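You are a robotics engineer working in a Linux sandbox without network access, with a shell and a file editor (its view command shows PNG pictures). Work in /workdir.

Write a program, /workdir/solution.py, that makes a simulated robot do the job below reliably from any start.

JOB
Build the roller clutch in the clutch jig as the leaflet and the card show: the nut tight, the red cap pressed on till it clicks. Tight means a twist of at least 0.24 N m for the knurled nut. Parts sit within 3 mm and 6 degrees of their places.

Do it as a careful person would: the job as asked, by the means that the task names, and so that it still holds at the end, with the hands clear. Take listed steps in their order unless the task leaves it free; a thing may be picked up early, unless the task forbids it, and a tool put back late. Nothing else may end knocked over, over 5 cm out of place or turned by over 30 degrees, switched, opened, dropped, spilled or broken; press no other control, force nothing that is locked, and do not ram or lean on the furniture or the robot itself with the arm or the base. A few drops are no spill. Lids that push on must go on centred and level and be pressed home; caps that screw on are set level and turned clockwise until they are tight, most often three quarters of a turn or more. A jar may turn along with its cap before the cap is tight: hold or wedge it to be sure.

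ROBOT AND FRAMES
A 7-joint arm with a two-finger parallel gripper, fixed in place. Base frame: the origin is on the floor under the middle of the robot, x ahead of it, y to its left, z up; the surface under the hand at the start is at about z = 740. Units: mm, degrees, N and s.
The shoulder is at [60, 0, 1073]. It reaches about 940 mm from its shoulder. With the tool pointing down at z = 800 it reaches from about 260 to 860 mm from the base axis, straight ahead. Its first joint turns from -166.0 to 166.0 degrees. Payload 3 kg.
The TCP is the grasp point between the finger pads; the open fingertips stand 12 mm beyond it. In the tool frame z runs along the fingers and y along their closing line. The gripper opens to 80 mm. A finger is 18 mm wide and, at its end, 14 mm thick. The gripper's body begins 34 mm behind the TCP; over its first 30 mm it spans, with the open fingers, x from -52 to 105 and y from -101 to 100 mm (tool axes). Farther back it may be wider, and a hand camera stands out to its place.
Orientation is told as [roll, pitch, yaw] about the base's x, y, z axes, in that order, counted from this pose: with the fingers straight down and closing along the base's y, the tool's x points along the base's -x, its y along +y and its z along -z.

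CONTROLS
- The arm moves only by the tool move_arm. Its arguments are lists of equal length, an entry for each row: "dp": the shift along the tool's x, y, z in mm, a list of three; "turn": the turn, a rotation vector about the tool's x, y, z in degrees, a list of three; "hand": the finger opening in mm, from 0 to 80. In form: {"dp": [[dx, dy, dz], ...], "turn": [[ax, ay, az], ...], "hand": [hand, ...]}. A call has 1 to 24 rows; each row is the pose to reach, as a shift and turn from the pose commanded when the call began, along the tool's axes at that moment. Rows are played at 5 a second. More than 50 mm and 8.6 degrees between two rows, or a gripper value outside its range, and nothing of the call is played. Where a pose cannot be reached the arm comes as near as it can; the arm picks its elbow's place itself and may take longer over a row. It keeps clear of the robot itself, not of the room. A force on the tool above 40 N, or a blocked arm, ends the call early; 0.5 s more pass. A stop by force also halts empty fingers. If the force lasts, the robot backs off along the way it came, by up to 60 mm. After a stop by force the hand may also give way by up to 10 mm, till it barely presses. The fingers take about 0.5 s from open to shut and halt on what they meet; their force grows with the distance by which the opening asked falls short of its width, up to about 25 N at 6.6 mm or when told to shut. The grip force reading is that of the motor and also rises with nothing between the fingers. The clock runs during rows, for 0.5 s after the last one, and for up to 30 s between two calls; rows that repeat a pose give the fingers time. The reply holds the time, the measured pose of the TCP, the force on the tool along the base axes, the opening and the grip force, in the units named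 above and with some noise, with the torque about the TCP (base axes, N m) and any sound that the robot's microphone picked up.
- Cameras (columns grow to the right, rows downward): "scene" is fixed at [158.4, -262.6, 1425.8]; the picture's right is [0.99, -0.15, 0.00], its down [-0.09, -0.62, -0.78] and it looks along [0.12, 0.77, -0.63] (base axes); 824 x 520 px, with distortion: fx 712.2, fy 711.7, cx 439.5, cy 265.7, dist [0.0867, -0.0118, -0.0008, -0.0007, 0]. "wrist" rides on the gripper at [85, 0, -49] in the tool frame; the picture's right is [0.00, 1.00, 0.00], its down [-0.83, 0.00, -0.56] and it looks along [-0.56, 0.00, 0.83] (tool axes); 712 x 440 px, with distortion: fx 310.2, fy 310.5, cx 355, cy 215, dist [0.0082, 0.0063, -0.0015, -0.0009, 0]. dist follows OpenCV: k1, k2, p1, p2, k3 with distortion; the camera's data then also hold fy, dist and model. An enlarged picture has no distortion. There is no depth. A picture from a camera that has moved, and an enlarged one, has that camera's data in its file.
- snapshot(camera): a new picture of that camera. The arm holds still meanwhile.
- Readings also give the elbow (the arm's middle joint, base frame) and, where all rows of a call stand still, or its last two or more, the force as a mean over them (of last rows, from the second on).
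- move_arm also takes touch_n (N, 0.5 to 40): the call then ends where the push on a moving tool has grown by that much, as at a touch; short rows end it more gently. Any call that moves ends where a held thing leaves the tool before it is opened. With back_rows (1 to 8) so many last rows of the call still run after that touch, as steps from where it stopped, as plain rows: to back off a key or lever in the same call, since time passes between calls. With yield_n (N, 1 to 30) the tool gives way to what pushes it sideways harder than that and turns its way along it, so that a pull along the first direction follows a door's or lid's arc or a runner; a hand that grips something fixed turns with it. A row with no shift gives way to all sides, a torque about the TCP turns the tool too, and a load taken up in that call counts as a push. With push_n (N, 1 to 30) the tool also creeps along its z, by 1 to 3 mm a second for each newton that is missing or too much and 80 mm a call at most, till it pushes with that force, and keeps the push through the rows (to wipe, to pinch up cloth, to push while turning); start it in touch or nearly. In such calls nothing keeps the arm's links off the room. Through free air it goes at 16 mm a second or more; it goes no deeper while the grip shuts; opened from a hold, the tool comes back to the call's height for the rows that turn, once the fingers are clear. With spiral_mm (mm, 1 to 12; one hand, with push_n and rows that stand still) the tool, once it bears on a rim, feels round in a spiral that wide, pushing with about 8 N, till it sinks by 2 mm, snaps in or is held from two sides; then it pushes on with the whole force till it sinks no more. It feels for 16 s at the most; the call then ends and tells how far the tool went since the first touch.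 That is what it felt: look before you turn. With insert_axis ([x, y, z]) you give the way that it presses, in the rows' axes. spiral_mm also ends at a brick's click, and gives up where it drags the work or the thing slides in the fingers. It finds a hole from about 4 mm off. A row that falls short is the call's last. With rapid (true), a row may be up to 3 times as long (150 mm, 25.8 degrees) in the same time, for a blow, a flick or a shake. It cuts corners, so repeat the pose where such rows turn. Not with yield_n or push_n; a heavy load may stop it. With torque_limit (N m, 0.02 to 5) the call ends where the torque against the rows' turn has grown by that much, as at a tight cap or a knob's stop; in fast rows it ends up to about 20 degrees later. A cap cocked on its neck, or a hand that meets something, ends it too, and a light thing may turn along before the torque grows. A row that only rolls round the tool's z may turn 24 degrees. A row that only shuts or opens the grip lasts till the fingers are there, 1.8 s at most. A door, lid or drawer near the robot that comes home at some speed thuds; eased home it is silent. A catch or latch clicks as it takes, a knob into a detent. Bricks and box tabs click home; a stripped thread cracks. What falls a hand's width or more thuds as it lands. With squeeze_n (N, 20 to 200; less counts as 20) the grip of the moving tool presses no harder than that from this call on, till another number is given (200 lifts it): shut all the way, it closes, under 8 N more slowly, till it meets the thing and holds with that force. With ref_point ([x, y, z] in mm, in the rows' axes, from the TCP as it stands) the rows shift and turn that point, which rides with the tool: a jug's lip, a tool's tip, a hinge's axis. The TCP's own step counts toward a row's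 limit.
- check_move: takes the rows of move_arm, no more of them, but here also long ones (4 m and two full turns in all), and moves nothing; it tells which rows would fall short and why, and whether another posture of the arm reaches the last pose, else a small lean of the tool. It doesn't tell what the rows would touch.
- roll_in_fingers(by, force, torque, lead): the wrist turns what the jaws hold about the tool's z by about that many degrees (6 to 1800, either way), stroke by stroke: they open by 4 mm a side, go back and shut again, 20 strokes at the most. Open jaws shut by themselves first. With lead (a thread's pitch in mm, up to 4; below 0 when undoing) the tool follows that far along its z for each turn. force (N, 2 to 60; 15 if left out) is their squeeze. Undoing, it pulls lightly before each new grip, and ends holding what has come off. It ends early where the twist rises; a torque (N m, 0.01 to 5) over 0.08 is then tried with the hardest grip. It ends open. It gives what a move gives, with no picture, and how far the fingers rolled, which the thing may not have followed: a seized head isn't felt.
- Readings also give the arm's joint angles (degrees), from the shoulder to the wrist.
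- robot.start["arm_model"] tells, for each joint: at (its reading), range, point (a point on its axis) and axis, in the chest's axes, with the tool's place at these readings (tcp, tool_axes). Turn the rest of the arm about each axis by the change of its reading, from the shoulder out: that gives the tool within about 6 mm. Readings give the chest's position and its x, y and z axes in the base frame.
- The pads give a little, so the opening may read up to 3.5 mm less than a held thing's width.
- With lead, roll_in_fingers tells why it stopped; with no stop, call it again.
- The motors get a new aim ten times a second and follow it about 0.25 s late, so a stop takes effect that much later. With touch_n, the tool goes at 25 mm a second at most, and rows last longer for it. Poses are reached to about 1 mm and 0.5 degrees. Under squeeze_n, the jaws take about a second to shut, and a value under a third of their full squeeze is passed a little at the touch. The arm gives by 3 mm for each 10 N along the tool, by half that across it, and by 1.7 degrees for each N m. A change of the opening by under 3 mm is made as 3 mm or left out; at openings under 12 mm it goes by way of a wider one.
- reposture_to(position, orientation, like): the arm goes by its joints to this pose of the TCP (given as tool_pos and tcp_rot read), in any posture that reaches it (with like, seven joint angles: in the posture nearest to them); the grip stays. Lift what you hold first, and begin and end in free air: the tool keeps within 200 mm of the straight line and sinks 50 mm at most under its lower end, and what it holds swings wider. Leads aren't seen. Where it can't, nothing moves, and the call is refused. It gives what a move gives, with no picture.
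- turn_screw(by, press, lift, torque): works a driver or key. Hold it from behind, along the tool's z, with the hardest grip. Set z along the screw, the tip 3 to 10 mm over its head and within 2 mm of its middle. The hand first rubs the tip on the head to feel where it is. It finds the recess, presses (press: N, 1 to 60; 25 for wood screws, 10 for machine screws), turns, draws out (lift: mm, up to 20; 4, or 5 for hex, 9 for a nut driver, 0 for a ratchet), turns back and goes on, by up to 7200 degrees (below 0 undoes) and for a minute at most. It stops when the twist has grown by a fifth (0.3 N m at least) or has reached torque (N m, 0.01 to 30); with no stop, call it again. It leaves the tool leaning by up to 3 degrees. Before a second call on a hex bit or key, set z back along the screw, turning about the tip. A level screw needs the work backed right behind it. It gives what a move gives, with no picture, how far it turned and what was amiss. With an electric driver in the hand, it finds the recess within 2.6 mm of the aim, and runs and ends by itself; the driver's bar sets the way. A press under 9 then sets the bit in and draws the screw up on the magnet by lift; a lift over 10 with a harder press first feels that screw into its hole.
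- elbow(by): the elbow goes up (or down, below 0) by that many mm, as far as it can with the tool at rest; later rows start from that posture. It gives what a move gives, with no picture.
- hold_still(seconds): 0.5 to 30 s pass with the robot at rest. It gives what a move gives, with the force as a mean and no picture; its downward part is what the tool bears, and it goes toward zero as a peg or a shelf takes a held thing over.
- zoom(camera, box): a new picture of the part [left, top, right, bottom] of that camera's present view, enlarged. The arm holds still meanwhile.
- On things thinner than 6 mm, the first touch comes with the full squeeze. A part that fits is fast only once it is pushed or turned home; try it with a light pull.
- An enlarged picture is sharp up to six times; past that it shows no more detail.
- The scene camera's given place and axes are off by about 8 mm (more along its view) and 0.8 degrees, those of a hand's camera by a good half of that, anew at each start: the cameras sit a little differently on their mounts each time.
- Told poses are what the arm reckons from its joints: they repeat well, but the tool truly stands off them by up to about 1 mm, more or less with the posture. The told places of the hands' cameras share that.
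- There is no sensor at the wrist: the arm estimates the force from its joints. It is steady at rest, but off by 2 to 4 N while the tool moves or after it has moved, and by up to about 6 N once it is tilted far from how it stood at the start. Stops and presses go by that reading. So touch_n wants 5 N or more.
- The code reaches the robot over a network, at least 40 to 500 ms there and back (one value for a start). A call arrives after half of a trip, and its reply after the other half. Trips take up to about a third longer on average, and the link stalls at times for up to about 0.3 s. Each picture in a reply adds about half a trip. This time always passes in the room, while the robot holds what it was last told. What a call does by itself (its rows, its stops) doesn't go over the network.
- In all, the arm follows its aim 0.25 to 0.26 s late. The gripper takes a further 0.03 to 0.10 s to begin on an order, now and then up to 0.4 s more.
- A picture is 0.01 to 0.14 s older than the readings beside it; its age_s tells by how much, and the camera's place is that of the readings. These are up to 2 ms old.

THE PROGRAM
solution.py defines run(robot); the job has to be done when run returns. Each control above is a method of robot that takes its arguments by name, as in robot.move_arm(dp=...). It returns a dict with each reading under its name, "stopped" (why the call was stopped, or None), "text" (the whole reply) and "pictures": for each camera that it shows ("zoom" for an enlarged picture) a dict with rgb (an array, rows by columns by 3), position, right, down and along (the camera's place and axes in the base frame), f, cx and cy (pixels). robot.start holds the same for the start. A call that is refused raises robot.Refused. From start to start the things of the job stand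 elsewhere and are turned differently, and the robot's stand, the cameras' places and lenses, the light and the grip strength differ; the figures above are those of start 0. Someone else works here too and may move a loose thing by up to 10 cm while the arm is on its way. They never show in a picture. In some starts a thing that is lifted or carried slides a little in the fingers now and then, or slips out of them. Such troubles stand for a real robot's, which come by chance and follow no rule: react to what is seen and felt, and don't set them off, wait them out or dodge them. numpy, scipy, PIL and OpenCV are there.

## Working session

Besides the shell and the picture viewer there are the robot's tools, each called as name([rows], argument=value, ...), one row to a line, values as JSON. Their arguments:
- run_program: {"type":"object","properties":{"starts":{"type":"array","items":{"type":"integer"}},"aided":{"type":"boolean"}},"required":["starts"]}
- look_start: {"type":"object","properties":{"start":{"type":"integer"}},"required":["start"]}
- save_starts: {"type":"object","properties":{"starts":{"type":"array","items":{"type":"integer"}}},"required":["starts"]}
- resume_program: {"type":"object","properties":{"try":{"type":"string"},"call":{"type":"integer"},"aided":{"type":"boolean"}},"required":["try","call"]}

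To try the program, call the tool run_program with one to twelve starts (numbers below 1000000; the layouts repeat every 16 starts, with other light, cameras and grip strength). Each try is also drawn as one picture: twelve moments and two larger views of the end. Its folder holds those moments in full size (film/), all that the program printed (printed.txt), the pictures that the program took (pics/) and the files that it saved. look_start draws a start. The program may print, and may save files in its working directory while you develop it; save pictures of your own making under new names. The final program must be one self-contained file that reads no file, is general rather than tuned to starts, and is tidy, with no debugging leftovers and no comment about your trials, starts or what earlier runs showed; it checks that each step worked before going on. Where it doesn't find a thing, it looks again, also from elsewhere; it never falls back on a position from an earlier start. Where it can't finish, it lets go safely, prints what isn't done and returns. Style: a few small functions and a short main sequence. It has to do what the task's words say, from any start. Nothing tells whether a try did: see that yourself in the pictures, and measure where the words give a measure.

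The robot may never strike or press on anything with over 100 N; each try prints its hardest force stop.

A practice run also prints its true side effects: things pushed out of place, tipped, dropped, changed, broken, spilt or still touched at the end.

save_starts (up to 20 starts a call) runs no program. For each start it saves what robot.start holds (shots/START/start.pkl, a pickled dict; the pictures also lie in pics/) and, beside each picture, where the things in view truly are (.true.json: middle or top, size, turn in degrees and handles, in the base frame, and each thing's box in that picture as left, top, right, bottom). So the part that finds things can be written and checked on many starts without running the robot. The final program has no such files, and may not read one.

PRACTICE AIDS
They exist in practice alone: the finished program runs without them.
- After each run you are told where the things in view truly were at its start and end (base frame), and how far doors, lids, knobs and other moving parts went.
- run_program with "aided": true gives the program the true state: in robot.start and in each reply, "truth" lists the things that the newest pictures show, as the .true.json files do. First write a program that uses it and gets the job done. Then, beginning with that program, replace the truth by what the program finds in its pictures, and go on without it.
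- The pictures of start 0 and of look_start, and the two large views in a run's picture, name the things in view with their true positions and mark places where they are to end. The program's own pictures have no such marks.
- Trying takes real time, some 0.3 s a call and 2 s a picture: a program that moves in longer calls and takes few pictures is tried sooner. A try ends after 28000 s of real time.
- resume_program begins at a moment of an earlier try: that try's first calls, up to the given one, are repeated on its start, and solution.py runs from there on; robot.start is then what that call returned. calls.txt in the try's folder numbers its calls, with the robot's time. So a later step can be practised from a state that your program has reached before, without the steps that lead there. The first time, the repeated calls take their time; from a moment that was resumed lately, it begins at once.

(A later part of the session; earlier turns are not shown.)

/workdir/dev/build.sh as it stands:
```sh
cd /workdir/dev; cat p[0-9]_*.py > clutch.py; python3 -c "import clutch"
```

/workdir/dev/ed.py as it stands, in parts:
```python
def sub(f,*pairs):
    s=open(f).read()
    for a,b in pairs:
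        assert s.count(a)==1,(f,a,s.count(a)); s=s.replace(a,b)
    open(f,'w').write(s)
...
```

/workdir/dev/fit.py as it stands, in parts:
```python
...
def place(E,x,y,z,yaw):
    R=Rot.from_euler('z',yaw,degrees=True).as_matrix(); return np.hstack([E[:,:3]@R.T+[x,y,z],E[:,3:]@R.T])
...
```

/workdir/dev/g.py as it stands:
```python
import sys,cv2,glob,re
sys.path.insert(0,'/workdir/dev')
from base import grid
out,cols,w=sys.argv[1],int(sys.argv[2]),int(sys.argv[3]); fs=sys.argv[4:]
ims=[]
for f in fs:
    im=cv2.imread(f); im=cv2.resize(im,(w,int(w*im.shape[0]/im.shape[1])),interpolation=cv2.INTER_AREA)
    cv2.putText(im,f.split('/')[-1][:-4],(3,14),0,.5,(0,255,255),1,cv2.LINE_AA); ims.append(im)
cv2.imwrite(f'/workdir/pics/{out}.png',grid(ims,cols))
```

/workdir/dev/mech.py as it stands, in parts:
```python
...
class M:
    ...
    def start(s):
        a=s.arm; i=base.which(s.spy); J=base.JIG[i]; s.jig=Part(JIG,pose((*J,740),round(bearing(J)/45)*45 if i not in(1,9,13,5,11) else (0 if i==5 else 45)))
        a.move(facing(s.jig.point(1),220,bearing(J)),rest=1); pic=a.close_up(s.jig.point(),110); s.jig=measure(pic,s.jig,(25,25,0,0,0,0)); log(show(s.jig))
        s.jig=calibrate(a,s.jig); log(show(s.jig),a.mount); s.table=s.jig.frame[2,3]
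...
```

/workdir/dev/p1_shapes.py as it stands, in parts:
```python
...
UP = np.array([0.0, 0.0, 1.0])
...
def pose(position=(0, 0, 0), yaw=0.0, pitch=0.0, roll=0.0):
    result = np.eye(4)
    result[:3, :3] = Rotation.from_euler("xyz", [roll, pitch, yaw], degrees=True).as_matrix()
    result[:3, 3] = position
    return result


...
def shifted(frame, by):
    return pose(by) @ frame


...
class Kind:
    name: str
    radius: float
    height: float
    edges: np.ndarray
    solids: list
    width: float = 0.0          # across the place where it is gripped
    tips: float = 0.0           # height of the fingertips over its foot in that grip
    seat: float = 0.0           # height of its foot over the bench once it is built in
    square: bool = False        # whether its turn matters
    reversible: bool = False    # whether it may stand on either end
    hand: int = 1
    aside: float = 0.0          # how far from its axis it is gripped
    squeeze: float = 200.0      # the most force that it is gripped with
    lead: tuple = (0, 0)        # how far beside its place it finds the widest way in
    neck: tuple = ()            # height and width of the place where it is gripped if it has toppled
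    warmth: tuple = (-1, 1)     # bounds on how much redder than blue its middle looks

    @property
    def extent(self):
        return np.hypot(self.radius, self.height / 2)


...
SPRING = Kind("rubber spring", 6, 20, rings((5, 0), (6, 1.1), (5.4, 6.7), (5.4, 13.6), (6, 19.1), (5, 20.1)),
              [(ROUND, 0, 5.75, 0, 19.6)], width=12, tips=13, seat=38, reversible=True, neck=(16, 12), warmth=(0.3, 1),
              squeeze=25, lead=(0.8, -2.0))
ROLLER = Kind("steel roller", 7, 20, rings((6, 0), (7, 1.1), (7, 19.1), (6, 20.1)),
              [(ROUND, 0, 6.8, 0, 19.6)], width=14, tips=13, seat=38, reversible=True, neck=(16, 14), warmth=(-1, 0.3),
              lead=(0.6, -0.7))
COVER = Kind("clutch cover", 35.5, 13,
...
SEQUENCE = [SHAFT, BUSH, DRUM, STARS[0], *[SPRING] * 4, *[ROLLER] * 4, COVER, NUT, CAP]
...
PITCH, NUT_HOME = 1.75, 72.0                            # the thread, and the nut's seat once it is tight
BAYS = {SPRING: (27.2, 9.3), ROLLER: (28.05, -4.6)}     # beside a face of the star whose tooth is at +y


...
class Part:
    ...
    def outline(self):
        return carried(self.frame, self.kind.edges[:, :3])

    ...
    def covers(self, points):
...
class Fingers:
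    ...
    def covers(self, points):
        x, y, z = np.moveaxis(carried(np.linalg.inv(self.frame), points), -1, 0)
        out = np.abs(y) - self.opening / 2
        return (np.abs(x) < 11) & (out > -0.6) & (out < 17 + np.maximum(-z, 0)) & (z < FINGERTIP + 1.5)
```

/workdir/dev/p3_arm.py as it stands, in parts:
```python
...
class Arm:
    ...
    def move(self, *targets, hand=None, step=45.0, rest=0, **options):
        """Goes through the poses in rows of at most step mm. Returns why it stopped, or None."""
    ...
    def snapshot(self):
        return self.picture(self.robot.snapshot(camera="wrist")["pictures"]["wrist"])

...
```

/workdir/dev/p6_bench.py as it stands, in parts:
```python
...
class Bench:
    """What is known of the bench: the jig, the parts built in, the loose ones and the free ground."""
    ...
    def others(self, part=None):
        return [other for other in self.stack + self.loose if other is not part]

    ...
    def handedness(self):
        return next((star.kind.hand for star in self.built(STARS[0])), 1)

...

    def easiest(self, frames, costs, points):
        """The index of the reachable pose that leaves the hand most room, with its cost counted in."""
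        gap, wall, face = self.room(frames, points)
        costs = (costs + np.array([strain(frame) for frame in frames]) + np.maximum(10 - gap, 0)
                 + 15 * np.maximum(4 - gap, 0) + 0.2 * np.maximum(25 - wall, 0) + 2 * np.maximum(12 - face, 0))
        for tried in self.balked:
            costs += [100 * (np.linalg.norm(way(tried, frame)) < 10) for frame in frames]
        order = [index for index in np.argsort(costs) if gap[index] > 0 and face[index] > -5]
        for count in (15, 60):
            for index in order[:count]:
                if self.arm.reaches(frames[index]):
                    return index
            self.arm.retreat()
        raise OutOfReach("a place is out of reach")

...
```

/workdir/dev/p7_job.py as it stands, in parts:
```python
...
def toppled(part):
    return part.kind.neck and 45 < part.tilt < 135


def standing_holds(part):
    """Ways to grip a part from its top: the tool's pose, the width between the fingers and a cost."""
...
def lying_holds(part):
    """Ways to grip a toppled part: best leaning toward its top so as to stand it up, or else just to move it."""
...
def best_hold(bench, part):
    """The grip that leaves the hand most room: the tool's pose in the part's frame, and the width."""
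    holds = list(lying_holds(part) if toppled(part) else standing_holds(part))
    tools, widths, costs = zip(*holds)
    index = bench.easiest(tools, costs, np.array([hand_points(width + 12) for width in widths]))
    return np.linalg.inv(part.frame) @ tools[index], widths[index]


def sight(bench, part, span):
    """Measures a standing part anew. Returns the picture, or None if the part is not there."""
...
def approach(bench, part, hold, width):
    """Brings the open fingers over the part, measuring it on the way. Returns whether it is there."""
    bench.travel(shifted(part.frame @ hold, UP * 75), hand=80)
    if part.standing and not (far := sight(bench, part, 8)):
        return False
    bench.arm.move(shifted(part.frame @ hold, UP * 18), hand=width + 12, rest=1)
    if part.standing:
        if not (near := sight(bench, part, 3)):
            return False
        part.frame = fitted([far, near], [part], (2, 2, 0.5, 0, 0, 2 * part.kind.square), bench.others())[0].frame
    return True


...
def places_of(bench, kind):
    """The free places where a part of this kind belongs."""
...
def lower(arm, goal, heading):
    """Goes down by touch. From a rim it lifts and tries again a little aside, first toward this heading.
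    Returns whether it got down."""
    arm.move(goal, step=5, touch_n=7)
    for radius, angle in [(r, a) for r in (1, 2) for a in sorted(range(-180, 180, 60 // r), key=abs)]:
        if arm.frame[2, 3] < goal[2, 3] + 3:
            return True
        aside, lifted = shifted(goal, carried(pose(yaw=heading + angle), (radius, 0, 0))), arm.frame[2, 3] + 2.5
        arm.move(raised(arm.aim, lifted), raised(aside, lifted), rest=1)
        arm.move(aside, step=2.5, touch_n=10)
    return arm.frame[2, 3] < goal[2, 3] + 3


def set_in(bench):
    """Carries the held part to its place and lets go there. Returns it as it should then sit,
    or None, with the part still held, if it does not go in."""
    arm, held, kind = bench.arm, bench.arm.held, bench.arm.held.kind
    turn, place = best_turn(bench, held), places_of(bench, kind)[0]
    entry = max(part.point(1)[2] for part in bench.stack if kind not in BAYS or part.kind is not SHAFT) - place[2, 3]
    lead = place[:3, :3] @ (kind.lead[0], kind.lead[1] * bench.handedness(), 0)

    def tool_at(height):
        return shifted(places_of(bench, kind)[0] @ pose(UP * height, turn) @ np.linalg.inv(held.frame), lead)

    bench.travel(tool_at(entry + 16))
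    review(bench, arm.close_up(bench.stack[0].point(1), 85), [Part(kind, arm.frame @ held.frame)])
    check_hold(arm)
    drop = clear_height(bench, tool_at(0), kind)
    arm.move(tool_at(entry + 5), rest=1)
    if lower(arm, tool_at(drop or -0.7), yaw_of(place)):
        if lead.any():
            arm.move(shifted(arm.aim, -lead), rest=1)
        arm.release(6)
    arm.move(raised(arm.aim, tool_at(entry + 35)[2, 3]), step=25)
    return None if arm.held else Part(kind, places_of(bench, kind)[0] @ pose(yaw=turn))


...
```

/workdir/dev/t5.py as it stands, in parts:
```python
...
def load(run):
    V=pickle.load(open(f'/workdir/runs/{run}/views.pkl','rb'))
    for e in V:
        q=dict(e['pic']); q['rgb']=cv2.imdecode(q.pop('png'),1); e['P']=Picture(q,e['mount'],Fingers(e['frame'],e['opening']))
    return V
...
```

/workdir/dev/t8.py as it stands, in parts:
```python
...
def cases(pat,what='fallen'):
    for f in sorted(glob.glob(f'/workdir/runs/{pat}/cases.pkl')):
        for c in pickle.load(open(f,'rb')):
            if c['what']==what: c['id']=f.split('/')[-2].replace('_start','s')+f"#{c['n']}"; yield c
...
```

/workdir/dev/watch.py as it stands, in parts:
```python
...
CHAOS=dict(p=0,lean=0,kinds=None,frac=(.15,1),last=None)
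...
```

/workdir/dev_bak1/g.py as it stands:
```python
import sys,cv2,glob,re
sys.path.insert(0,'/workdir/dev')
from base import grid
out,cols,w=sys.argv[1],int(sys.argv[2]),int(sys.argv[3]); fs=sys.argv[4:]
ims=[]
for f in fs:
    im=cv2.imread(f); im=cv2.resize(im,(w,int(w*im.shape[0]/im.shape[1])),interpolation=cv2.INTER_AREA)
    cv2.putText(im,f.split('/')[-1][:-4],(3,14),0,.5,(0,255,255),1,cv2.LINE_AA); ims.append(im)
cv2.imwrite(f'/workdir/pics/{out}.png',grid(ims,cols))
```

```bash
cd /workdir; ls runs/032_start58/pics; P=runs/032_start58/pics; python3 dev/g.py a 2 712 $(ls $P/*zoom.png | tail -2)
```

```text
162_zoom.json
162_zoom.png
164_zoom.json
164_zoom.png
```

View /workdir/pics/a.png

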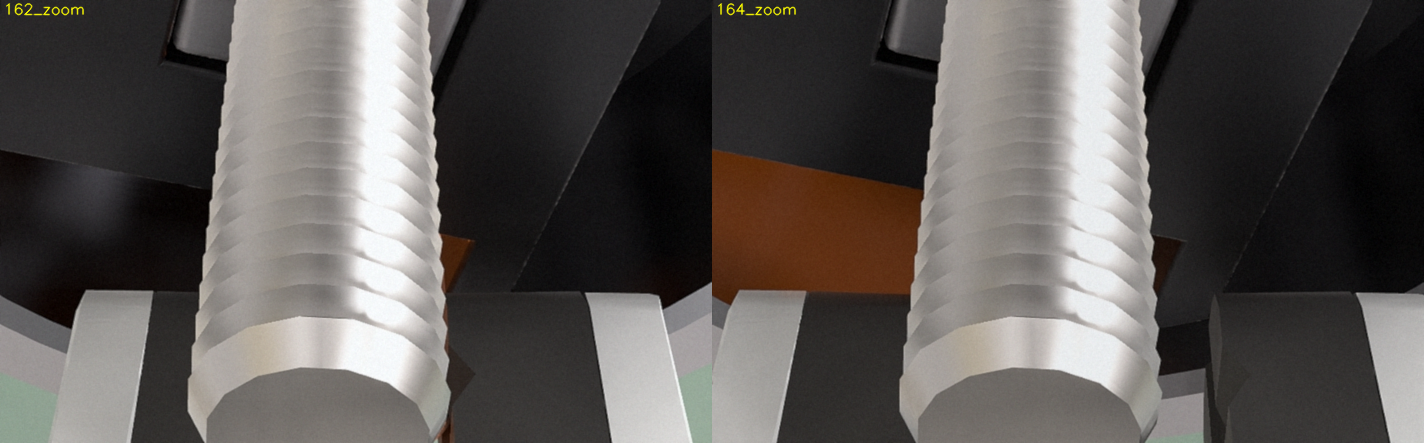

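```bash
cd /workdir; cat > dev/rel.py <<'E'
import numpy as np
def make(dy=0,dx=0,dz=0,gap=18):
    def run(robot):
        s=robot.start; print(s['tool_pos'])
        if dx or dy or dz: r=robot.move_arm(dp=[[dx,dy,dz]]*2,turn=[[0,0,0]]*2,hand=[0]*2); print(r['tool_pos'],r['wrist_force'])
        r=robot.move_arm(dp=[[0,0,0]]*3,turn=[[0,0,0]]*3,hand=[gap]*3); print(r['opening'])
        robot.move_arm(dp=[[0,0,-25],[0,0,-50],[-30,0,-80],[-60,0,-100]],turn=[[0,0,0]]*4,hand=[gap,gap,80,80])
        r=robot.snapshot(camera='wrist'); print([(t['centre'],t['tilt']) for t in r['truth'] if t['name']=='rubber spring' and t['centre'][2]>770])
    return run
E
cat > solution.py <<'E'
import sys; sys.path.insert(0,'/workdir/dev')
from rel import make
run=make()
E
```

```text
(no output)
```

resume_program(try="031_start58", call=130, aided=true)

```text
start 58: the program ran to its end; ended at 224 s after 3 calls; force stops 0; side effects: none; picture: runs/033_start58/film.png
truly, at the start (base frame, mm): clutch shaft middle [234.0, 563.0, 780.0], turned 50.0 degrees; bronze bush middle [87.0, 471.0, 744.0], turned -4.0 degrees; clutch drum middle [238.0, 768.0, 755.0], turned 31.0 degrees; cam star middle [97.0, 583.0, 750.0], turned -146.0 degrees; rubber spring middle [503.0, 567.0, 750.0], turned 156.0 degrees; steel roller middle [493.0, 402.0, 750.0], turned -93.0 degrees; rubber spring middle [452.0, 520.0, 750.0], turned -127.0 degrees; steel roller middle [403.0, 479.0, 750.0], turned -159.0 degrees; rubber spring middle [146.0, 526.0, 750.0], turned -15.0 degrees; steel roller middle [283.0, 371.0, 750.0], turned 45.0 degrees; rubber spring middle [531.0, 330.0, 750.0], turned 169.0 degrees; steel roller middle [429.0, 419.0, 750.0], turned 127.0 degrees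; clutch cover middle [220.0, 414.0, 746.0], turned -93.0 degrees; knurled nut middle [450.0, 305.0, 745.0], turned -19.0 degrees; thread cap middle [570.0, 450.0, 747.0], turned -29.0 degrees
truly, at the end (base frame, mm): clutch shaft middle [338.0, 514.0, 790.0], turned 45.0 degrees; clutch drum middle [338.0, 515.0, 788.0], turned -44.0 degrees; cam star middle [338.0, 514.0, 789.0], turned 136.0 degrees; rubber spring middle [503.0, 567.0, 750.0], turned 156.0 degrees; steel roller middle [493.0, 402.0, 750.0], turned -93.0 degrees; rubber spring middle [452.0, 520.0, 750.0], turned -127.0 degrees; steel roller middle [403.0, 479.0, 750.0], turned -159.0 degrees; rubber spring middle [146.0, 526.0, 750.0], turned -15.0 degrees; steel roller middle [283.0, 371.0, 750.0], turned 45.0 degrees; rubber spring middle [352.0, 539.0, 788.0], turned -146.0 degrees; steel roller middle [429.0, 419.0, 750.0], turned 127.0 degrees; clutch cover middle [220.0, 414.0, 746.0], turned -93.0 degrees; knurled nut middle [450.0, 305.0, 745.0], turned -19.0 degrees; thread cap middle [570.0, 450.0, 747.0], turned -29.0 degrees; clutch leaflet middle [549.0, 706.0, 873.0], turned -47.0 degrees; clutch card middle [321.0, 969.0, 829.0], turned -27.0 degrees
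[351.2, 539.5, 816.4]
18.2
[([352.0, 539.0, 788.0], 0)]
```

```bash
cd /workdir; cat > dev/bays.py <<'E'
import sys,glob,pickle,numpy as np
sys.path.insert(0,'/workdir/dev')
import clutch as C
K=[C.JIG,*C.KINDS]
def rel(star,f):
    p=(np.linalg.inv(star[1])@f)[:2,3]; h=K[star[0]].hand
    best=max((np.array([[np.cos(a),np.sin(a)],[-np.sin(a),np.cos(a)]])@p for a in np.radians([0,90,180,270])),key=lambda q:q[0])
    return best*[1,h]
for run in sys.argv[1:]:
    first={'s':[],'r':[]}; last={'s':[],'r':[]}
    for f in sorted(glob.glob(f'/workdir/runs/{run}_*/cases.pkl')):
        cs=[c for c in pickle.load(open(f,'rb')) if c['what']=='built' and c['ok']]
        L=None
        for c in cs:
            star=[s for s in c['stack'] if s[0]>=0 and K[s[0]] in C.STARS]
            k=K[c['new'][0]]
            if k in C.BAYS: first['s' if k is C.SPRING else 'r'].append(rel(star[0],c['new'][1])); L=c,star[0]
        if L:
            for s in L[0]['stack']:
                if K[s[0]] in C.BAYS: last['s' if K[s[0]] is C.SPRING else 'r'].append(rel(L[1],s[1]))
    for n,d in (('first',first),('last',last)):
        for k,v in d.items():
            if v: v=np.array(v); print(run,n,k,len(v),'mean',v.mean(0).round(2),'sd',v.std(0).round(2),'min',v.min(0).round(1),'max',v.max(0).round(1))
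E
python3 dev/bays.py 023 026 027 028 029 030; ls runs | cut -d_ -f1 | uniq -c | tail -14
```

```text
023 first s 16 mean [27.23  8.83] sd [0.55 0.61] min [26.4  7.2] max [28.8  9.4]
023 first r 16 mean [28.15 -4.8 ] sd [0.6  0.39] min [26.8 -5.6] max [29.1 -4.1]
023 last s 16 mean [27.15  8.85] sd [0.59 0.49] min [26.   7.8] max [28.4  9.7]
023 last r 16 mean [27.99 -4.74] sd [0.66 0.39] min [26.8 -5.5] max [29.1 -4.1]
026 first s 20 mean [27.11  9.41] sd [0.75 0.36] min [25.9  8.8] max [28.9 10.1]
026 first r 17 mean [28.2  -4.84] sd [0.43 0.49] min [27.5 -6. ] max [29. -4.]
026 last s 20 mean [27.05  9.3 ] sd [0.61 0.42] min [25.7  8.6] max [28.2 10.3]
026 last r 17 mean [28.07 -4.85] sd [0.47 0.52] min [27. -6.] max [29.  -4.1]
027 first s 31 mean [27.19  9.12] sd [0.55 0.49] min [26.3  7.5] max [28.5 10. ]
027 first r 28 mean [28.38 -4.9 ] sd [0.72 0.58] min [27.1 -5.9] max [30.4 -3.5]
027 last s 31 mean [27.43  8.96] sd [0.7  1.01] min [25.7  6.3] max [30.  10.4]
027 last r 28 mean [28.12 -4.87] sd [0.69 1.  ] min [26.6 -6.8] max [29.9 -2. ]
028 first s 12 mean [27.28  8.36] sd [0.89 0.88] min [25.9  7. ] max [29.2  9.5]
028 first r 12 mean [28.13 -5.23] sd [0.67 0.87] min [27.1 -6.5] max [29.  -3.5]
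028 last s 12 mean [27.19  8.73] sd [0.93 0.92] min [25.9  7.1] max [29.1 10.2]
028 last r 12 mean [28.   -4.87] sd [0.55 1.14] min [27.2 -6.9] max [28.7 -3.1]
      4 020
      2 021
      4 022
      6 023
      4 024
      6 025
      6 026
      8 027
      4 028
      1 029
      1 030
     12 031
      1 032
      1 033
```

```bash
cd /workdir/dev; cat ed.py; cat > /tmp/e1.py <<'E'
import sys; sys.path.insert(0,'/workdir/dev')
from ed import sub
sub('p1_shapes.py',
("    lead: tuple = (0, 0)        # how far beside its place it finds the widest way in\n",""),
("""width=12, tips=13, seat=38, reversible=True, neck=(16, 12), warmth=(0.3, 1),
              squeeze=25, lead=(0.8, -2.0))""","""width=12, tips=13, seat=38, reversible=True, neck=(16, 12), warmth=(0.3, 1),
              squeeze=25)"""),
("""warmth=(-1, 0.3),
              lead=(0.6, -0.7))""","""warmth=(-1, 0.3))"""),
("""BAYS = {SPRING: (27.2, 9.3), ROLLER: (28.05, -4.6)}     # beside a face of the star whose tooth is at +y
""","""# Beside a face of the star whose tooth is at +y. Both fall the last few mm and must touch nothing as they start.
BAYS = {SPRING: (27.7, 8.5), ROLLER: (28.3, -4.9)}
"""))
sub('p7_job.py',
("""    lead = place[:3, :3] @ (kind.lead[0], kind.lead[1] * bench.handedness(), 0)
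""",""),
("return shifted(places_of(bench, kind)[0] @ pose(UP * height, turn) @ np.linalg.inv(held.frame), lead)",
 "return places_of(bench, kind)[0] @ pose(UP * height, turn) @ np.linalg.inv(held.frame)"),
("""        if lead.any():
            arm.move(shifted(arm.aim, -lead), rest=1)
""",""),
('''    """Goes down by touch. From a rim it lifts and tries again a little aside, first toward this heading.
    Returns whether it got down."""
    arm.move(goal, step=5, touch_n=7)
    for radius, angle in [(r, a) for r in (1, 2) for a in sorted(range(-180, 180, 60 // r), key=abs)]:
''','''    """Goes down by touch. From a rim it lifts and tries again a little aside, first along this heading.
    Returns whether it got down."""
    arm.move(goal, step=5, touch_n=7)
    around = [(1, angle) for angle in range(60, 360, 60) if angle % 180] + [(2, angle) for angle in range(30, 360, 30)]
    for radius, angle in [(1, 0), (1, 180), (2, 0), *around]:
'''),
('''    """The grip that leaves the hand most room: the tool's pose in the part's frame, and the width."""
    holds = list(lying_holds(part) if toppled(part) else standing_holds(part))
    tools, widths, costs = zip(*holds)
''','''    """The grip with most room and a clear view: the tool's pose in the part's frame, and the width."""
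    tools, widths, costs = zip(*(lying_holds(part) if toppled(part) else standing_holds(part)))
    eyes = (np.array(tools) @ bench.arm.camera)[:, :3, 3] + UP * HOVER
    costs = np.array(costs) + 40 * bench.screened(part, eyes) * part.standing
'''),
("UP * 18), hand=width + 12","UP * HOVER), hand=width + 12"),
("""        if not (near := sight(bench, part, 3)):
            return False
""","""        if not (near := sight(bench, part, 3)):
            bench.balked.append(part.frame @ hold)
            return False
"""))
sub('p1_shapes.py',("LEANS = ","HOVER = 18.0                                    # how far over its grip the hand takes a last look at a part\nLEANS = "))
sub('p6_bench.py',('''    def easiest(self''','''    def screened(self, part, eyes):
        """For each place of the camera, the share of the part's edges that other parts hide from it."""
        lines = np.linspace(part.outline()[::len(part.kind.edges) // 16], eyes[:, None], 20)
        return np.any([other.covers(lines) for other in self.others(part)], (0, 1)).mean(-1)

    def easiest(self'''))
E
python3 /tmp/e1.py && sh build.sh && python3 - <<'E'
import sys,time; sys.path.insert(0,'/workdir/dev')
import numpy as np, clutch as C
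class A: camera=C.pose((85,0,-49))
jig=C.Part(C.JIG,C.pose((231,620,740),30))
b=C.Bench(A(),jig)
b.stack+=[C.Part(k,jig.frame@C.pose((0,0,k.seat))) for k in C.SEQUENCE[:4]]
b.loose=[C.Part(C.SPRING,C.pose((400+30*i,500,740))) for i in range(10)]
p=C.Part(C.ROLLER,C.pose((290,660,740)))
tools,w,c=zip(*C.standing_holds(p)); eyes=(np.array(tools)@b.arm.camera)[:,:3,3]+C.UP*C.HOVER
t=time.time(); s=b.screened(p,eyes); print(time.time()-t); print(s.reshape(24,-1).round(1))
E
```

```text
def sub(f,*pairs):
    s=open(f).read()
    for a,b in pairs:
        assert s.count(a)==1,(f,a,s.count(a)); s=s.replace(a,b)
    open(f,'w').write(s)
def cut(f,start,end,new):
    s=open(f).read(); a=s.index(start); b=s.index(end,a) if end else len(s); open(f,'w').write(s[:a]+new+s[b:])
0.0564579963684082
[[0.8 0.2 0.9 0.  0.9 0.  0. ]
 [1.  1.  1.  0.4 1.  0.  0. ]
 [1.  1.  1.  0.8 1.  0.  0. ]
 [1.  1.  1.  0.7 1.  0.  0. ]
 [1.  0.8 1.  0.2 1.  0.  0. ]
 [0.  0.  0.  0.  0.  0.  0. ]
 [0.  0.  0.  0.  0.  0.  0. ]
 [0.  0.  0.  0.  0.  0.  0. ]
 [0.  0.  0.  0.  0.  0.  0. ]
 [0.  0.  0.  0.  0.  0.  0. ]
 [0.  0.  0.  0.  0.  0.  0. ]
 [0.  0.  0.  0.  0.  0.  0. ]
 [0.  0.  0.  0.  0.  0.  0. ]
 [0.  0.  0.  0.  0.  0.  0. ]
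 [0.  0.  0.  0.  0.  0.  0. ]
 [0.  0.  0.  0.  0.  0.  0. ]
 [0.  0.  0.  0.  0.  0.  0. ]
 [0.  0.  0.  0.  0.  0.  0. ]
 [0.  0.  0.  0.  0.  0.  0. ]
 [0.  0.  0.  0.  0.  0.  0. ]
 [0.  0.  0.  0.  0.  0.  0. ]
 [0.  0.  0.  0.  0.  0.  0. ]
 [0.  0.  0.  0.  0.  0.  0. ]
 [0.  0.  0.  0.  0.  0.  0. ]]
```

```bash
cd /workdir
cat > solution.py <<'E'
import sys; sys.path.insert(0,'/workdir/dev')
from watch import run, CHAOS
E
```

```text
(no output)
```

run_program(starts=[57,58,60,61,62,63,64,65,66,67,68,69], aided=true)

```text
start 57: the program ran to its end; ended at 702 s after 349 calls; force stops 0; side effects: none; picture: runs/034_start57/film.png
truly, at the start (base frame, mm): clutch shaft middle [29.0, 557.0, 780.0], turned 165.0 degrees; bronze bush middle [158.0, 496.0, 744.0], turned 58.0 degrees; clutch drum middle [94.0, 829.0, 755.0], turned 132.0 degrees; cam star middle [131.0, 711.0, 750.0], turned 46.0 degrees; rubber spring middle [424.0, 337.0, 750.0], turned 114.0 degrees; steel roller middle [157.0, 427.0, 750.0], turned -35.0 degrees; rubber spring middle [359.0, 615.0, 750.0], turned -130.0 degrees; steel roller middle [328.0, 484.0, 750.0], turned -46.0 degrees; rubber spring middle [433.0, 515.0, 750.0], turned -92.0 degrees; steel roller middle [290.0, 660.0, 750.0], turned 86.0 degrees; rubber spring middle [245.0, 514.0, 750.0], turned 180.0 degrees; steel roller middle [359.0, 546.0, 750.0], turned -22.0 degrees; clutch cover middle [232.0, 784.0, 746.0], turned -134.0 degrees; knurled nut middle [305.0, 397.0, 745.0], turned 109.0 degrees; thread cap middle [332.0, 578.0, 747.0], turned 158.0 degrees
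truly, at the end (base frame, mm): clutch drum middle [231.0, 620.0, 788.0], turned 82.0 degrees; steel roller middle [248.0, 597.0, 788.0], turned -35.0 degrees; steel roller middle [209.0, 604.0, 788.0], turned -54.0 degrees; clutch cover middle [232.0, 620.0, 805.0], turned -135.0 degrees; knurled nut middle [231.0, 620.0, 817.0], turned 110.0 degrees; thread cap middle [231.0, 620.0, 832.0], turned 112.0 degrees; clutch leaflet middle [464.0, 825.0, 873.0], turned -48.0 degrees; clutch card middle [154.0, 1010.0, 829.0], turned -65.0 degrees
The clutch is built: the nut is tight and the cap has clicked.

start 58: the program ran to its end; ended at 785 s after 368 calls; force stops 0; side effects: none; picture: runs/034_start58/film.png
truly, at the start (base frame, mm): clutch shaft middle [234.0, 563.0, 780.0], turned 50.0 degrees; bronze bush middle [87.0, 471.0, 744.0], turned -4.0 degrees; clutch drum middle [238.0, 768.0, 755.0], turned 31.0 degrees; cam star middle [97.0, 583.0, 750.0], turned -146.0 degrees; rubber spring middle [503.0, 567.0, 750.0], turned 156.0 degrees; steel roller middle [493.0, 402.0, 750.0], turned -93.0 degrees; rubber spring middle [452.0, 520.0, 750.0], turned -127.0 degrees; steel roller middle [403.0, 479.0, 750.0], turned -159.0 degrees; rubber spring middle [146.0, 526.0, 750.0], turned -15.0 degrees; steel roller middle [283.0, 371.0, 750.0], turned 45.0 degrees; rubber spring middle [531.0, 330.0, 750.0], turned 169.0 degrees; steel roller middle [429.0, 419.0, 750.0], turned 127.0 degrees; clutch cover middle [220.0, 414.0, 746.0], turned -93.0 degrees; knurled nut middle [450.0, 305.0, 745.0], turned -19.0 degrees; thread cap middle [570.0, 450.0, 747.0], turned -29.0 degrees
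truly, at the end (base frame, mm): clutch drum middle [337.0, 515.0, 788.0], turned -44.0 degrees; clutch cover middle [338.0, 514.0, 805.0], turned -109.0 degrees; knurled nut middle [337.0, 514.0, 817.0], turned -4.0 degrees; thread cap middle [338.0, 514.0, 832.0], turned -14.0 degrees; clutch leaflet middle [549.0, 706.0, 873.0], turned -47.0 degrees
event: the knurled nut slipped out of the fingers
The clutch is built: the nut is tight and the cap has clicked.

start 60: the program ran to its end; ended at 702 s after 370 calls; force stops 0; side effects: none; picture: runs/034_start60/film.png
truly, at the start (base frame, mm): clutch shaft middle [235.0, 407.0, 780.0], turned -110.0 degrees; bronze bush middle [56.0, 729.0, 744.0], turned 167.0 degrees; clutch drum middle [359.0, 725.0, 755.0], turned -129.0 degrees; cam star middle [140.0, 614.0, 750.0], turned -137.0 degrees; rubber spring middle [438.0, 601.0, 750.0], turned -101.0 degrees; steel roller middle [316.0, 484.0, 750.0], turned 26.0 degrees; rubber spring middle [387.0, 475.0, 750.0], turned 65.0 degrees; steel roller middle [403.0, 243.0, 750.0], turned 81.0 degrees; rubber spring middle [498.0, 467.0, 750.0], turned 67.0 degrees; steel roller middle [317.0, 659.0, 750.0], turned 27.0 degrees; rubber spring middle [384.0, 407.0, 750.0], turned 171.0 degrees; steel roller middle [449.0, 677.0, 750.0], turned -159.0 degrees; clutch cover middle [558.0, 525.0, 746.0], turned 20.0 degrees; knurled nut middle [361.0, 343.0, 745.0], turned -152.0 degrees; thread cap middle [256.0, 500.0, 747.0], turned -96.0 degrees; clutch leaflet middle [625.0, 732.0, 873.0], turned -50.0 degrees
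truly, at the end (base frame, mm): clutch drum middle [372.0, 549.0, 788.0], turned 171.0 degrees; cam star middle [373.0, 550.0, 789.0], turned -137.0 degrees; steel roller middle [389.0, 527.0, 788.0], turned 85.0 degrees; steel roller middle [348.0, 534.0, 788.0], turned 10.0 degrees; clutch cover middle [373.0, 550.0, 805.0], turned 33.0 degrees; knurled nut middle [373.0, 549.0, 817.0], turned -149.0 degrees; thread cap middle [373.0, 549.0, 831.0], turned -108.0 degrees; clutch leaflet middle [625.0, 732.0, 873.0], turned -50.0 degrees
The clutch is built: the nut is tight and the cap has clicked.

start 61: the program ran to its end; ended at 733 s after 349 calls; force stops 0; side effects: none; picture: runs/034_start61/film.png
truly, at the start (base frame, mm): clutch shaft middle [345.0, 543.0, 780.0], turned -56.0 degrees; bronze bush middle [6.0, 590.0, 744.0], turned 52.0 degrees; clutch drum middle [115.0, 688.0, 755.0], turned -91.0 degrees; cam star middle [225.0, 807.0, 750.0], turned -37.0 degrees; rubber spring middle [107.0, 485.0, 750.0], turned -123.0 degrees; steel roller middle [462.0, 591.0, 750.0], turned -96.0 degrees; rubber spring middle [86.0, 561.0, 750.0], turned -19.0 degrees; steel roller middle [143.0, 557.0, 750.0], turned -178.0 degrees; rubber spring middle [445.0, 538.0, 750.0], turned 60.0 degrees; steel roller middle [291.0, 651.0, 750.0], turned -72.0 degrees; rubber spring middle [498.0, 463.0, 750.0], turned 89.0 degrees; steel roller middle [244.0, 666.0, 750.0], turned 156.0 degrees; clutch cover middle [361.0, 332.0, 746.0], turned 12.0 degrees; knurled nut middle [533.0, 581.0, 745.0], turned 60.0 degrees; thread cap middle [189.0, 441.0, 747.0], turned 48.0 degrees
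truly, at the end (base frame, mm): clutch drum middle [266.0, 585.0, 788.0], turned -105.0 degrees; rubber spring middle [253.0, 559.0, 788.0], turned -138.0 degrees; steel roller middle [243.0, 569.0, 788.0], turned -178.0 degrees; steel roller middle [282.0, 562.0, 788.0], turned 126.0 degrees; clutch cover middle [266.0, 585.0, 805.0], turned 43.0 degrees; knurled nut middle [267.0, 585.0, 817.0], turned 78.0 degrees; thread cap middle [267.0, 585.0, 831.0], turned 48.0 degrees; clutch leaflet middle [542.0, 770.0, 873.0], turned -43.0 degrees; clutch card middle [156.0, 978.0, 829.0], turned -48.0 degrees
The clutch is built: the nut is tight and the cap has clicked.

start 62: the program ran to its end; ended at 707 s after 397 calls; force stops 0; side effects: none; picture: runs/034_start62/film.png
truly, at the start (base frame, mm): clutch shaft middle [33.0, 653.0, 780.0], turned -35.0 degrees; bronze bush middle [101.0, 527.0, 744.0], turned 139.0 degrees; clutch drum middle [269.0, 332.0, 755.0], turned -128.0 degrees; cam star middle [188.0, 606.0, 750.0], turned 63.0 degrees; rubber spring middle [446.0, 231.0, 750.0], turned -134.0 degrees; steel roller middle [357.0, 265.0, 750.0], turned -32.0 degrees; rubber spring middle [294.0, 253.0, 750.0], turned 116.0 degrees; steel roller middle [356.0, 631.0, 750.0], turned 94.0 degrees; rubber spring middle [381.0, 592.0, 750.0], turned -73.0 degrees; steel roller middle [366.0, 374.0, 750.0], turned -53.0 degrees; rubber spring middle [372.0, 538.0, 750.0], turned -148.0 degrees; steel roller middle [485.0, 332.0, 750.0], turned -152.0 degrees; clutch cover middle [410.0, 429.0, 746.0], turned 42.0 degrees; knurled nut middle [512.0, 467.0, 745.0], turned 63.0 degrees; thread cap middle [298.0, 205.0, 747.0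], turned -85.0 degrees; grey plug middle [-155.0, 677.0, 747.0], turned -45.0 degrees
truly, at the end (base frame, mm): clutch drum middle [303.0, 479.0, 788.0], turned -112.0 degrees; steel roller middle [320.0, 457.0, 788.0], turned -24.0 degrees; clutch cover middle [303.0, 479.0, 805.0], turned 87.0 degrees; knurled nut middle [302.0, 479.0, 817.0], turned 78.0 degrees; thread cap middle [302.0, 479.0, 832.0], turned -70.0 degrees; clutch leaflet middle [552.0, 658.0, 873.0], turned -49.0 degrees; clutch card middle [339.0, 895.0, 829.0], turned -53.0 degrees
event: the knurled nut slipped out of the fingers
The clutch is built: the nut is tight and the cap has clicked.

start 63: the program ran to its end; ended at 733 s after 410 calls; force stops 0; side effects: none; picture: runs/034_start63/film.png
truly, at the start (base frame, mm): clutch shaft middle [161.0, 517.0, 780.0], turned 57.0 degrees; bronze bush middle [270.0, 322.0, 744.0], turned 154.0 degrees; clutch drum middle [102.0, 752.0, 755.0], turned 83.0 degrees; cam star middle [18.0, 610.0, 750.0], turned 156.0 degrees; rubber spring middle [383.0, 385.0, 750.0], turned 54.0 degrees; steel roller middle [390.0, 718.0, 750.0], turned -171.0 degrees; rubber spring middle [208.0, 548.0, 750.0], turned 70.0 degrees; steel roller middle [480.0, 279.0, 750.0], turned -31.0 degrees; rubber spring middle [355.0, 476.0, 750.0], turned 168.0 degrees; steel roller middle [140.0, 412.0, 750.0], turned 158.0 degrees; rubber spring middle [450.0, 568.0, 750.0], turned 97.0 degrees; steel roller middle [215.0, 492.0, 750.0], turned -133.0 degrees; clutch cover middle [480.0, 413.0, 746.0], turned -165.0 degrees; knurled nut middle [385.0, 446.0, 745.0], turned -51.0 degrees; thread cap middle [571.0, 485.0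, 747.0], turned 25.0 degrees; clutch leaflet middle [556.0, 740.0, 873.0], turned -45.0 degrees
truly, at the end (base frame, mm): clutch drum middle [301.0, 550.0, 788.0], turned 67.0 degrees; clutch cover middle [301.0, 549.0, 805.0], turned -151.0 degrees; knurled nut middle [302.0, 549.0, 817.0], turned -80.0 degrees; thread cap middle [302.0, 549.0, 832.0], turned 35.0 degrees; clutch leaflet middle [556.0, 740.0, 873.0], turned -45.0 degrees; clutch card middle [235.0, 877.0, 829.0], turned -51.0 degrees
The clutch is built: the nut is tight and the cap has clicked.

start 64: the program ran to its end; ended at 620 s after 347 calls; force stops 0; side effects: none; picture: runs/034_start64/film.png
truly, at the start (base frame, mm): clutch shaft middle [299.0, 643.0, 780.0], turned -70.0 degrees; bronze bush middle [333.0, 444.0, 744.0], turned -131.0 degrees; clutch drum middle [83.0, 576.0, 755.0], turned 132.0 degrees; cam star middle [72.0, 732.0, 750.0], turned 7.0 degrees; rubber spring middle [373.0, 621.0, 750.0], turned 81.0 degrees; steel roller middle [361.0, 397.0, 750.0], turned -53.0 degrees; rubber spring middle [51.0, 445.0, 750.0], turned -104.0 degrees; steel roller middle [412.0, 373.0, 750.0], turned -90.0 degrees; rubber spring middle [336.0, 261.0, 750.0], turned -22.0 degrees; steel roller middle [397.0, 194.0, 750.0], turned -89.0 degrees; rubber spring middle [397.0, 243.0, 750.0], turned -163.0 degrees; steel roller middle [212.0, 370.0, 750.0], turned 84.0 degrees; clutch cover middle [474.0, 435.0, 746.0], turned 82.0 degrees; knurled nut middle [219.0, 427.0, 745.0], turned 121.0 degrees; thread cap middle [391.0, 539.0, 747.0], turned -135.0 degrees; grey plug middle [-190.0, 712.0, 747.0], turned -45.0 degrees
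truly, at the end (base frame, mm): clutch drum middle [266.0, 514.0, 788.0], turned 118.0 degrees; clutch cover middle [266.0, 514.0, 805.0], turned 112.0 degrees; knurled nut middle [267.0, 514.0, 817.0], turned 152.0 degrees; thread cap middle [267.0, 514.0, 831.0], turned -119.0 degrees; clutch leaflet middle [508.0, 720.0, 873.0], turned -49.0 degrees; clutch card middle [176.0, 831.0, 829.0], turned -45.0 degrees
The clutch is built: the nut is tight and the cap has clicked.

start 65: the program ran to its end; ended at 744 s after 363 calls; force stops 0; side effects: none; picture: runs/034_start65/film.png
truly, at the start (base frame, mm): clutch shaft middle [236.0, 447.0, 780.0], turned -157.0 degrees; bronze bush middle [397.0, 637.0, 744.0], turned 156.0 degrees; clutch drum middle [-32.0, 764.0, 755.0], turned 92.0 degrees; cam star middle [176.0, 714.0, 750.0], turned -96.0 degrees; rubber spring middle [362.0, 540.0, 750.0], turned 96.0 degrees; steel roller middle [325.0, 350.0, 750.0], turned -110.0 degrees; rubber spring middle [270.0, 341.0, 750.0], turned 122.0 degrees; steel roller middle [545.0, 369.0, 750.0], turned 52.0 degrees; rubber spring middle [259.0, 685.0, 750.0], turned 52.0 degrees; steel roller middle [339.0, 401.0, 750.0], turned 125.0 degrees; rubber spring middle [206.0, 368.0, 750.0], turned -75.0 degrees; steel roller middle [416.0, 432.0, 750.0], turned 169.0 degrees; clutch cover middle [94.0, 597.0, 746.0], turned 177.0 degrees; knurled nut middle [279.0, 738.0, 745.0], turned 6.0 degrees; thread cap middle [333.0, 476.0, 747.0], turned -159.0 degrees
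truly, at the end (base frame, mm): clutch drum middle [268.0, 585.0, 788.0], turned 75.0 degrees; steel roller middle [283.0, 561.0, 788.0], turned 167.0 degrees; clutch cover middle [267.0, 585.0, 805.0], turned 160.0 degrees; knurled nut middle [267.0, 585.0, 817.0], turned 6.0 degrees; thread cap middle [267.0, 585.0, 831.0], turned -159.0 degrees; clutch leaflet middle [477.0, 793.0, 873.0], turned -46.0 degrees; clutch card middle [171.0, 950.0, 829.0], turned -53.0 degrees
The clutch is built: the nut is tight and the cap has clicked.

start 66: the program ran to its end; ended at 663 s after 376 calls; force stops 0; side effects: none; picture: runs/034_start66/film.png
truly, at the start (base frame, mm): clutch shaft middle [644.0, -71.0, 780.0], turned 18.0 degrees; bronze bush middle [579.0, -310.0, 744.0], turned 37.0 degrees; clutch drum middle [519.0, -174.0, 755.0], turned 79.0 degrees; cam star middle [327.0, -238.0, 750.0], turned -141.0 degrees; rubber spring middle [378.0, -115.0, 750.0], turned 49.0 degrees; steel roller middle [363.0, -399.0, 750.0], turned -160.0 degrees; rubber spring middle [396.0, -156.0, 750.0], turned -32.0 degrees; steel roller middle [376.0, -296.0, 750.0], turned 97.0 degrees; rubber spring middle [213.0, -369.0, 750.0], turned 37.0 degrees; steel roller middle [510.0, -389.0, 750.0], turned 15.0 degrees; rubber spring middle [192.0, -344.0, 750.0], turned 19.0 degrees; steel roller middle [251.0, -443.0, 750.0], turned 50.0 degrees; clutch cover middle [399.0, -537.0, 746.0], turned 141.0 degrees; knurled nut middle [160.0, -377.0, 745.0], turned 130.0 degrees; thread cap middle [423.0, -87.0, 747.0], turned -63.0 degrees; grey plug middle [641.0, 120.0, 747.0], turned -135.0 degrees
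truly, at the end (base frame, mm): clutch drum middle [444.0, -337.0, 788.0], turned 61.0 degrees; cam star middle [444.0, -337.0, 789.0], turned -137.0 degrees; clutch cover middle [443.0, -337.0, 805.0], turned 147.0 degrees; knurled nut middle [443.0, -337.0, 817.0], turned 147.0 degrees; thread cap middle [443.0, -337.0, 831.0], turned -93.0 degrees; clutch leaflet middle [618.0, -613.0, 873.0], turned -131.0 degrees; clutch card middle [754.0, -274.0, 829.0], turned -167.0 degrees
The clutch is built: the nut is tight and the cap has clicked.

start 67: the program ran to its end; ended at 722 s after 383 calls; force stops 0; side effects: none; picture: runs/034_start67/film.png
truly, at the start (base frame, mm): clutch shaft middle [372.0, 602.0, 780.0], turned -137.0 degrees; bronze bush middle [314.0, 341.0, 744.0], turned -142.0 degrees; clutch drum middle [121.0, 685.0, 755.0], turned -24.0 degrees; cam star middle [161.0, 531.0, 750.0], turned -45.0 degrees; rubber spring middle [453.0, 416.0, 750.0], turned 24.0 degrees; steel roller middle [505.0, 156.0, 750.0], turned 65.0 degrees; rubber spring middle [373.0, 377.0, 750.0], turned 81.0 degrees; steel roller middle [513.0, 635.0, 750.0], turned -180.0 degrees; rubber spring middle [291.0, 487.0, 750.0], turned 99.0 degrees; steel roller middle [352.0, 452.0, 750.0], turned 33.0 degrees; rubber spring middle [309.0, 446.0, 750.0], turned -149.0 degrees; steel roller middle [624.0, 450.0, 750.0], turned -104.0 degrees; clutch cover middle [547.0, 309.0, 746.0], turned -76.0 degrees; knurled nut middle [675.0, 422.0, 745.0], turned -139.0 degrees; thread cap middle [495.0, 451.0, 747.0], turned 138.0 degrees
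truly, at the end (base frame, mm): clutch drum middle [408.0, 514.0, 788.0], turned -55.0 degrees; cam star middle [408.0, 514.0, 789.0], turned -48.0 degrees; steel roller middle [385.0, 497.0, 788.0], turned -137.0 degrees; steel roller middle [424.0, 491.0, 788.0], turned 92.0 degrees; rubber spring middle [394.0, 488.0, 788.0], turned -151.0 degrees; clutch cover middle [409.0, 514.0, 805.0], turned -49.0 degrees; knurled nut middle [408.0, 514.0, 817.0], turned -139.0 degrees; thread cap middle [408.0, 514.0, 831.0], turned 92.0 degrees; clutch leaflet middle [698.0, 686.0, 873.0], turned -46.0 degrees; clutch card middle [325.0, 862.0, 829.0], turned -28.0 degrees
The clutch is built: the nut is tight and the cap has clicked.

start 68: the program ran to its end; ended at 863 s after 438 calls; force stops 0; side effects: none; picture: runs/034_start68/film.png
truly, at the start (base frame, mm): clutch shaft middle [697.0, -43.0, 780.0], turned -44.0 degrees; bronze bush middle [526.0, 226.0, 744.0], turned 53.0 degrees; clutch drum middle [523.0, 418.0, 755.0], turned -8.0 degrees; cam star middle [370.0, 395.0, 750.0], turned -150.0 degrees; rubber spring middle [665.0, -164.0, 750.0], turned 109.0 degrees; steel roller middle [656.0, 113.0, 750.0], turned 167.0 degrees; rubber spring middle [458.0, 95.0, 750.0], turned 134.0 degrees; steel roller middle [364.0, -85.0, 750.0], turned 135.0 degrees; rubber spring middle [741.0, 115.0, 750.0], turned 14.0 degrees; steel roller middle [666.0, 279.0, 750.0], turned 46.0 degrees; rubber spring middle [653.0, 39.0, 750.0], turned -67.0 degrees; steel roller middle [532.0, -122.0, 750.0], turned 55.0 degrees; clutch cover middle [453.0, 5.0, 746.0], turned -85.0 degrees; knurled nut middle [473.0, 314.0, 745.0],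 turned -106.0 degrees; thread cap middle [543.0, 319.0, 747.0], turned -65.0 degrees
truly, at the end (base frame, mm): clutch drum middle [552.0, 125.0, 788.0], turned -38.0 degrees; steel roller middle [548.0, 97.0, 788.0], turned 94.0 degrees; clutch cover middle [552.0, 125.0, 805.0], turned -71.0 degrees; knurled nut middle [552.0, 125.0, 817.0], turned -134.0 degrees; thread cap middle [552.0, 125.0, 831.0], turned -80.0 degrees; clutch leaflet middle [872.0, 110.0, 873.0], turned -88.0 degrees; clutch card middle [793.0, 457.0, 829.0], turned -108.0 degrees
The clutch is built: the nut is tight and the cap has clicked.

start 69: the program ran to its end; ended at 1435 s after 674 calls; force stops 0; side effects: none; picture: runs/034_start69/film.png
truly, at the start (base frame, mm): clutch shaft middle [593.0, 390.0, 780.0], turned 99.0 degrees; bronze bush middle [654.0, 275.0, 744.0], turned 104.0 degrees; clutch drum middle [537.0, 488.0, 755.0], turned 75.0 degrees; cam star middle [384.0, 427.0, 750.0], turned -62.0 degrees; rubber spring middle [444.0, 340.0, 750.0], turned -88.0 degrees; steel roller middle [535.0, 162.0, 750.0], turned 61.0 degrees; rubber spring middle [417.0, 132.0, 750.0], turned -144.0 degrees; steel roller middle [535.0, 65.0, 750.0], turned -32.0 degrees; rubber spring middle [511.0, 286.0, 750.0], turned 96.0 degrees; steel roller middle [418.0, 16.0, 750.0], turned 117.0 degrees; rubber spring middle [363.0, 185.0, 750.0], turned -56.0 degrees; steel roller middle [505.0, 350.0, 750.0], turned -180.0 degrees; clutch cover middle [616.0, 11.0, 746.0], turned 135.0 degrees; knurled nut middle [479.0, 151.0, 745.0], turned 168.0 degrees; thread cap middle [576.0, 273.0, 747.0], turned 41.0 degrees
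truly, at the end (base frame, mm): clutch drum middle [503.0, 225.0, 788.0], turned 44.0 degrees; cam star middle [502.0, 225.0, 789.0], turned -91.0 degrees; rubber spring middle [475.0, 216.0, 788.0], turned -134.0 degrees; steel roller middle [498.0, 196.0, 788.0], turned 30.0 degrees; steel roller middle [474.0, 230.0, 788.0], turned -32.0 degrees; clutch cover middle [503.0, 225.0, 805.0], turned 165.0 degrees; knurled nut middle [502.0, 225.0, 817.0], turned 96.0 degrees; thread cap middle [502.0, 225.0, 832.0], turned 71.0 degrees; clutch leaflet middle [805.0, 209.0, 873.0], turned -92.0 degrees; clutch card middle [711.0, 552.0, 829.0], turned -127.0 degrees
event: the clutch shaft slipped out of the fingers
event: the rubber spring slipped out of the fingers
The clutch is built: the nut is tight and the cap has clicked.
```

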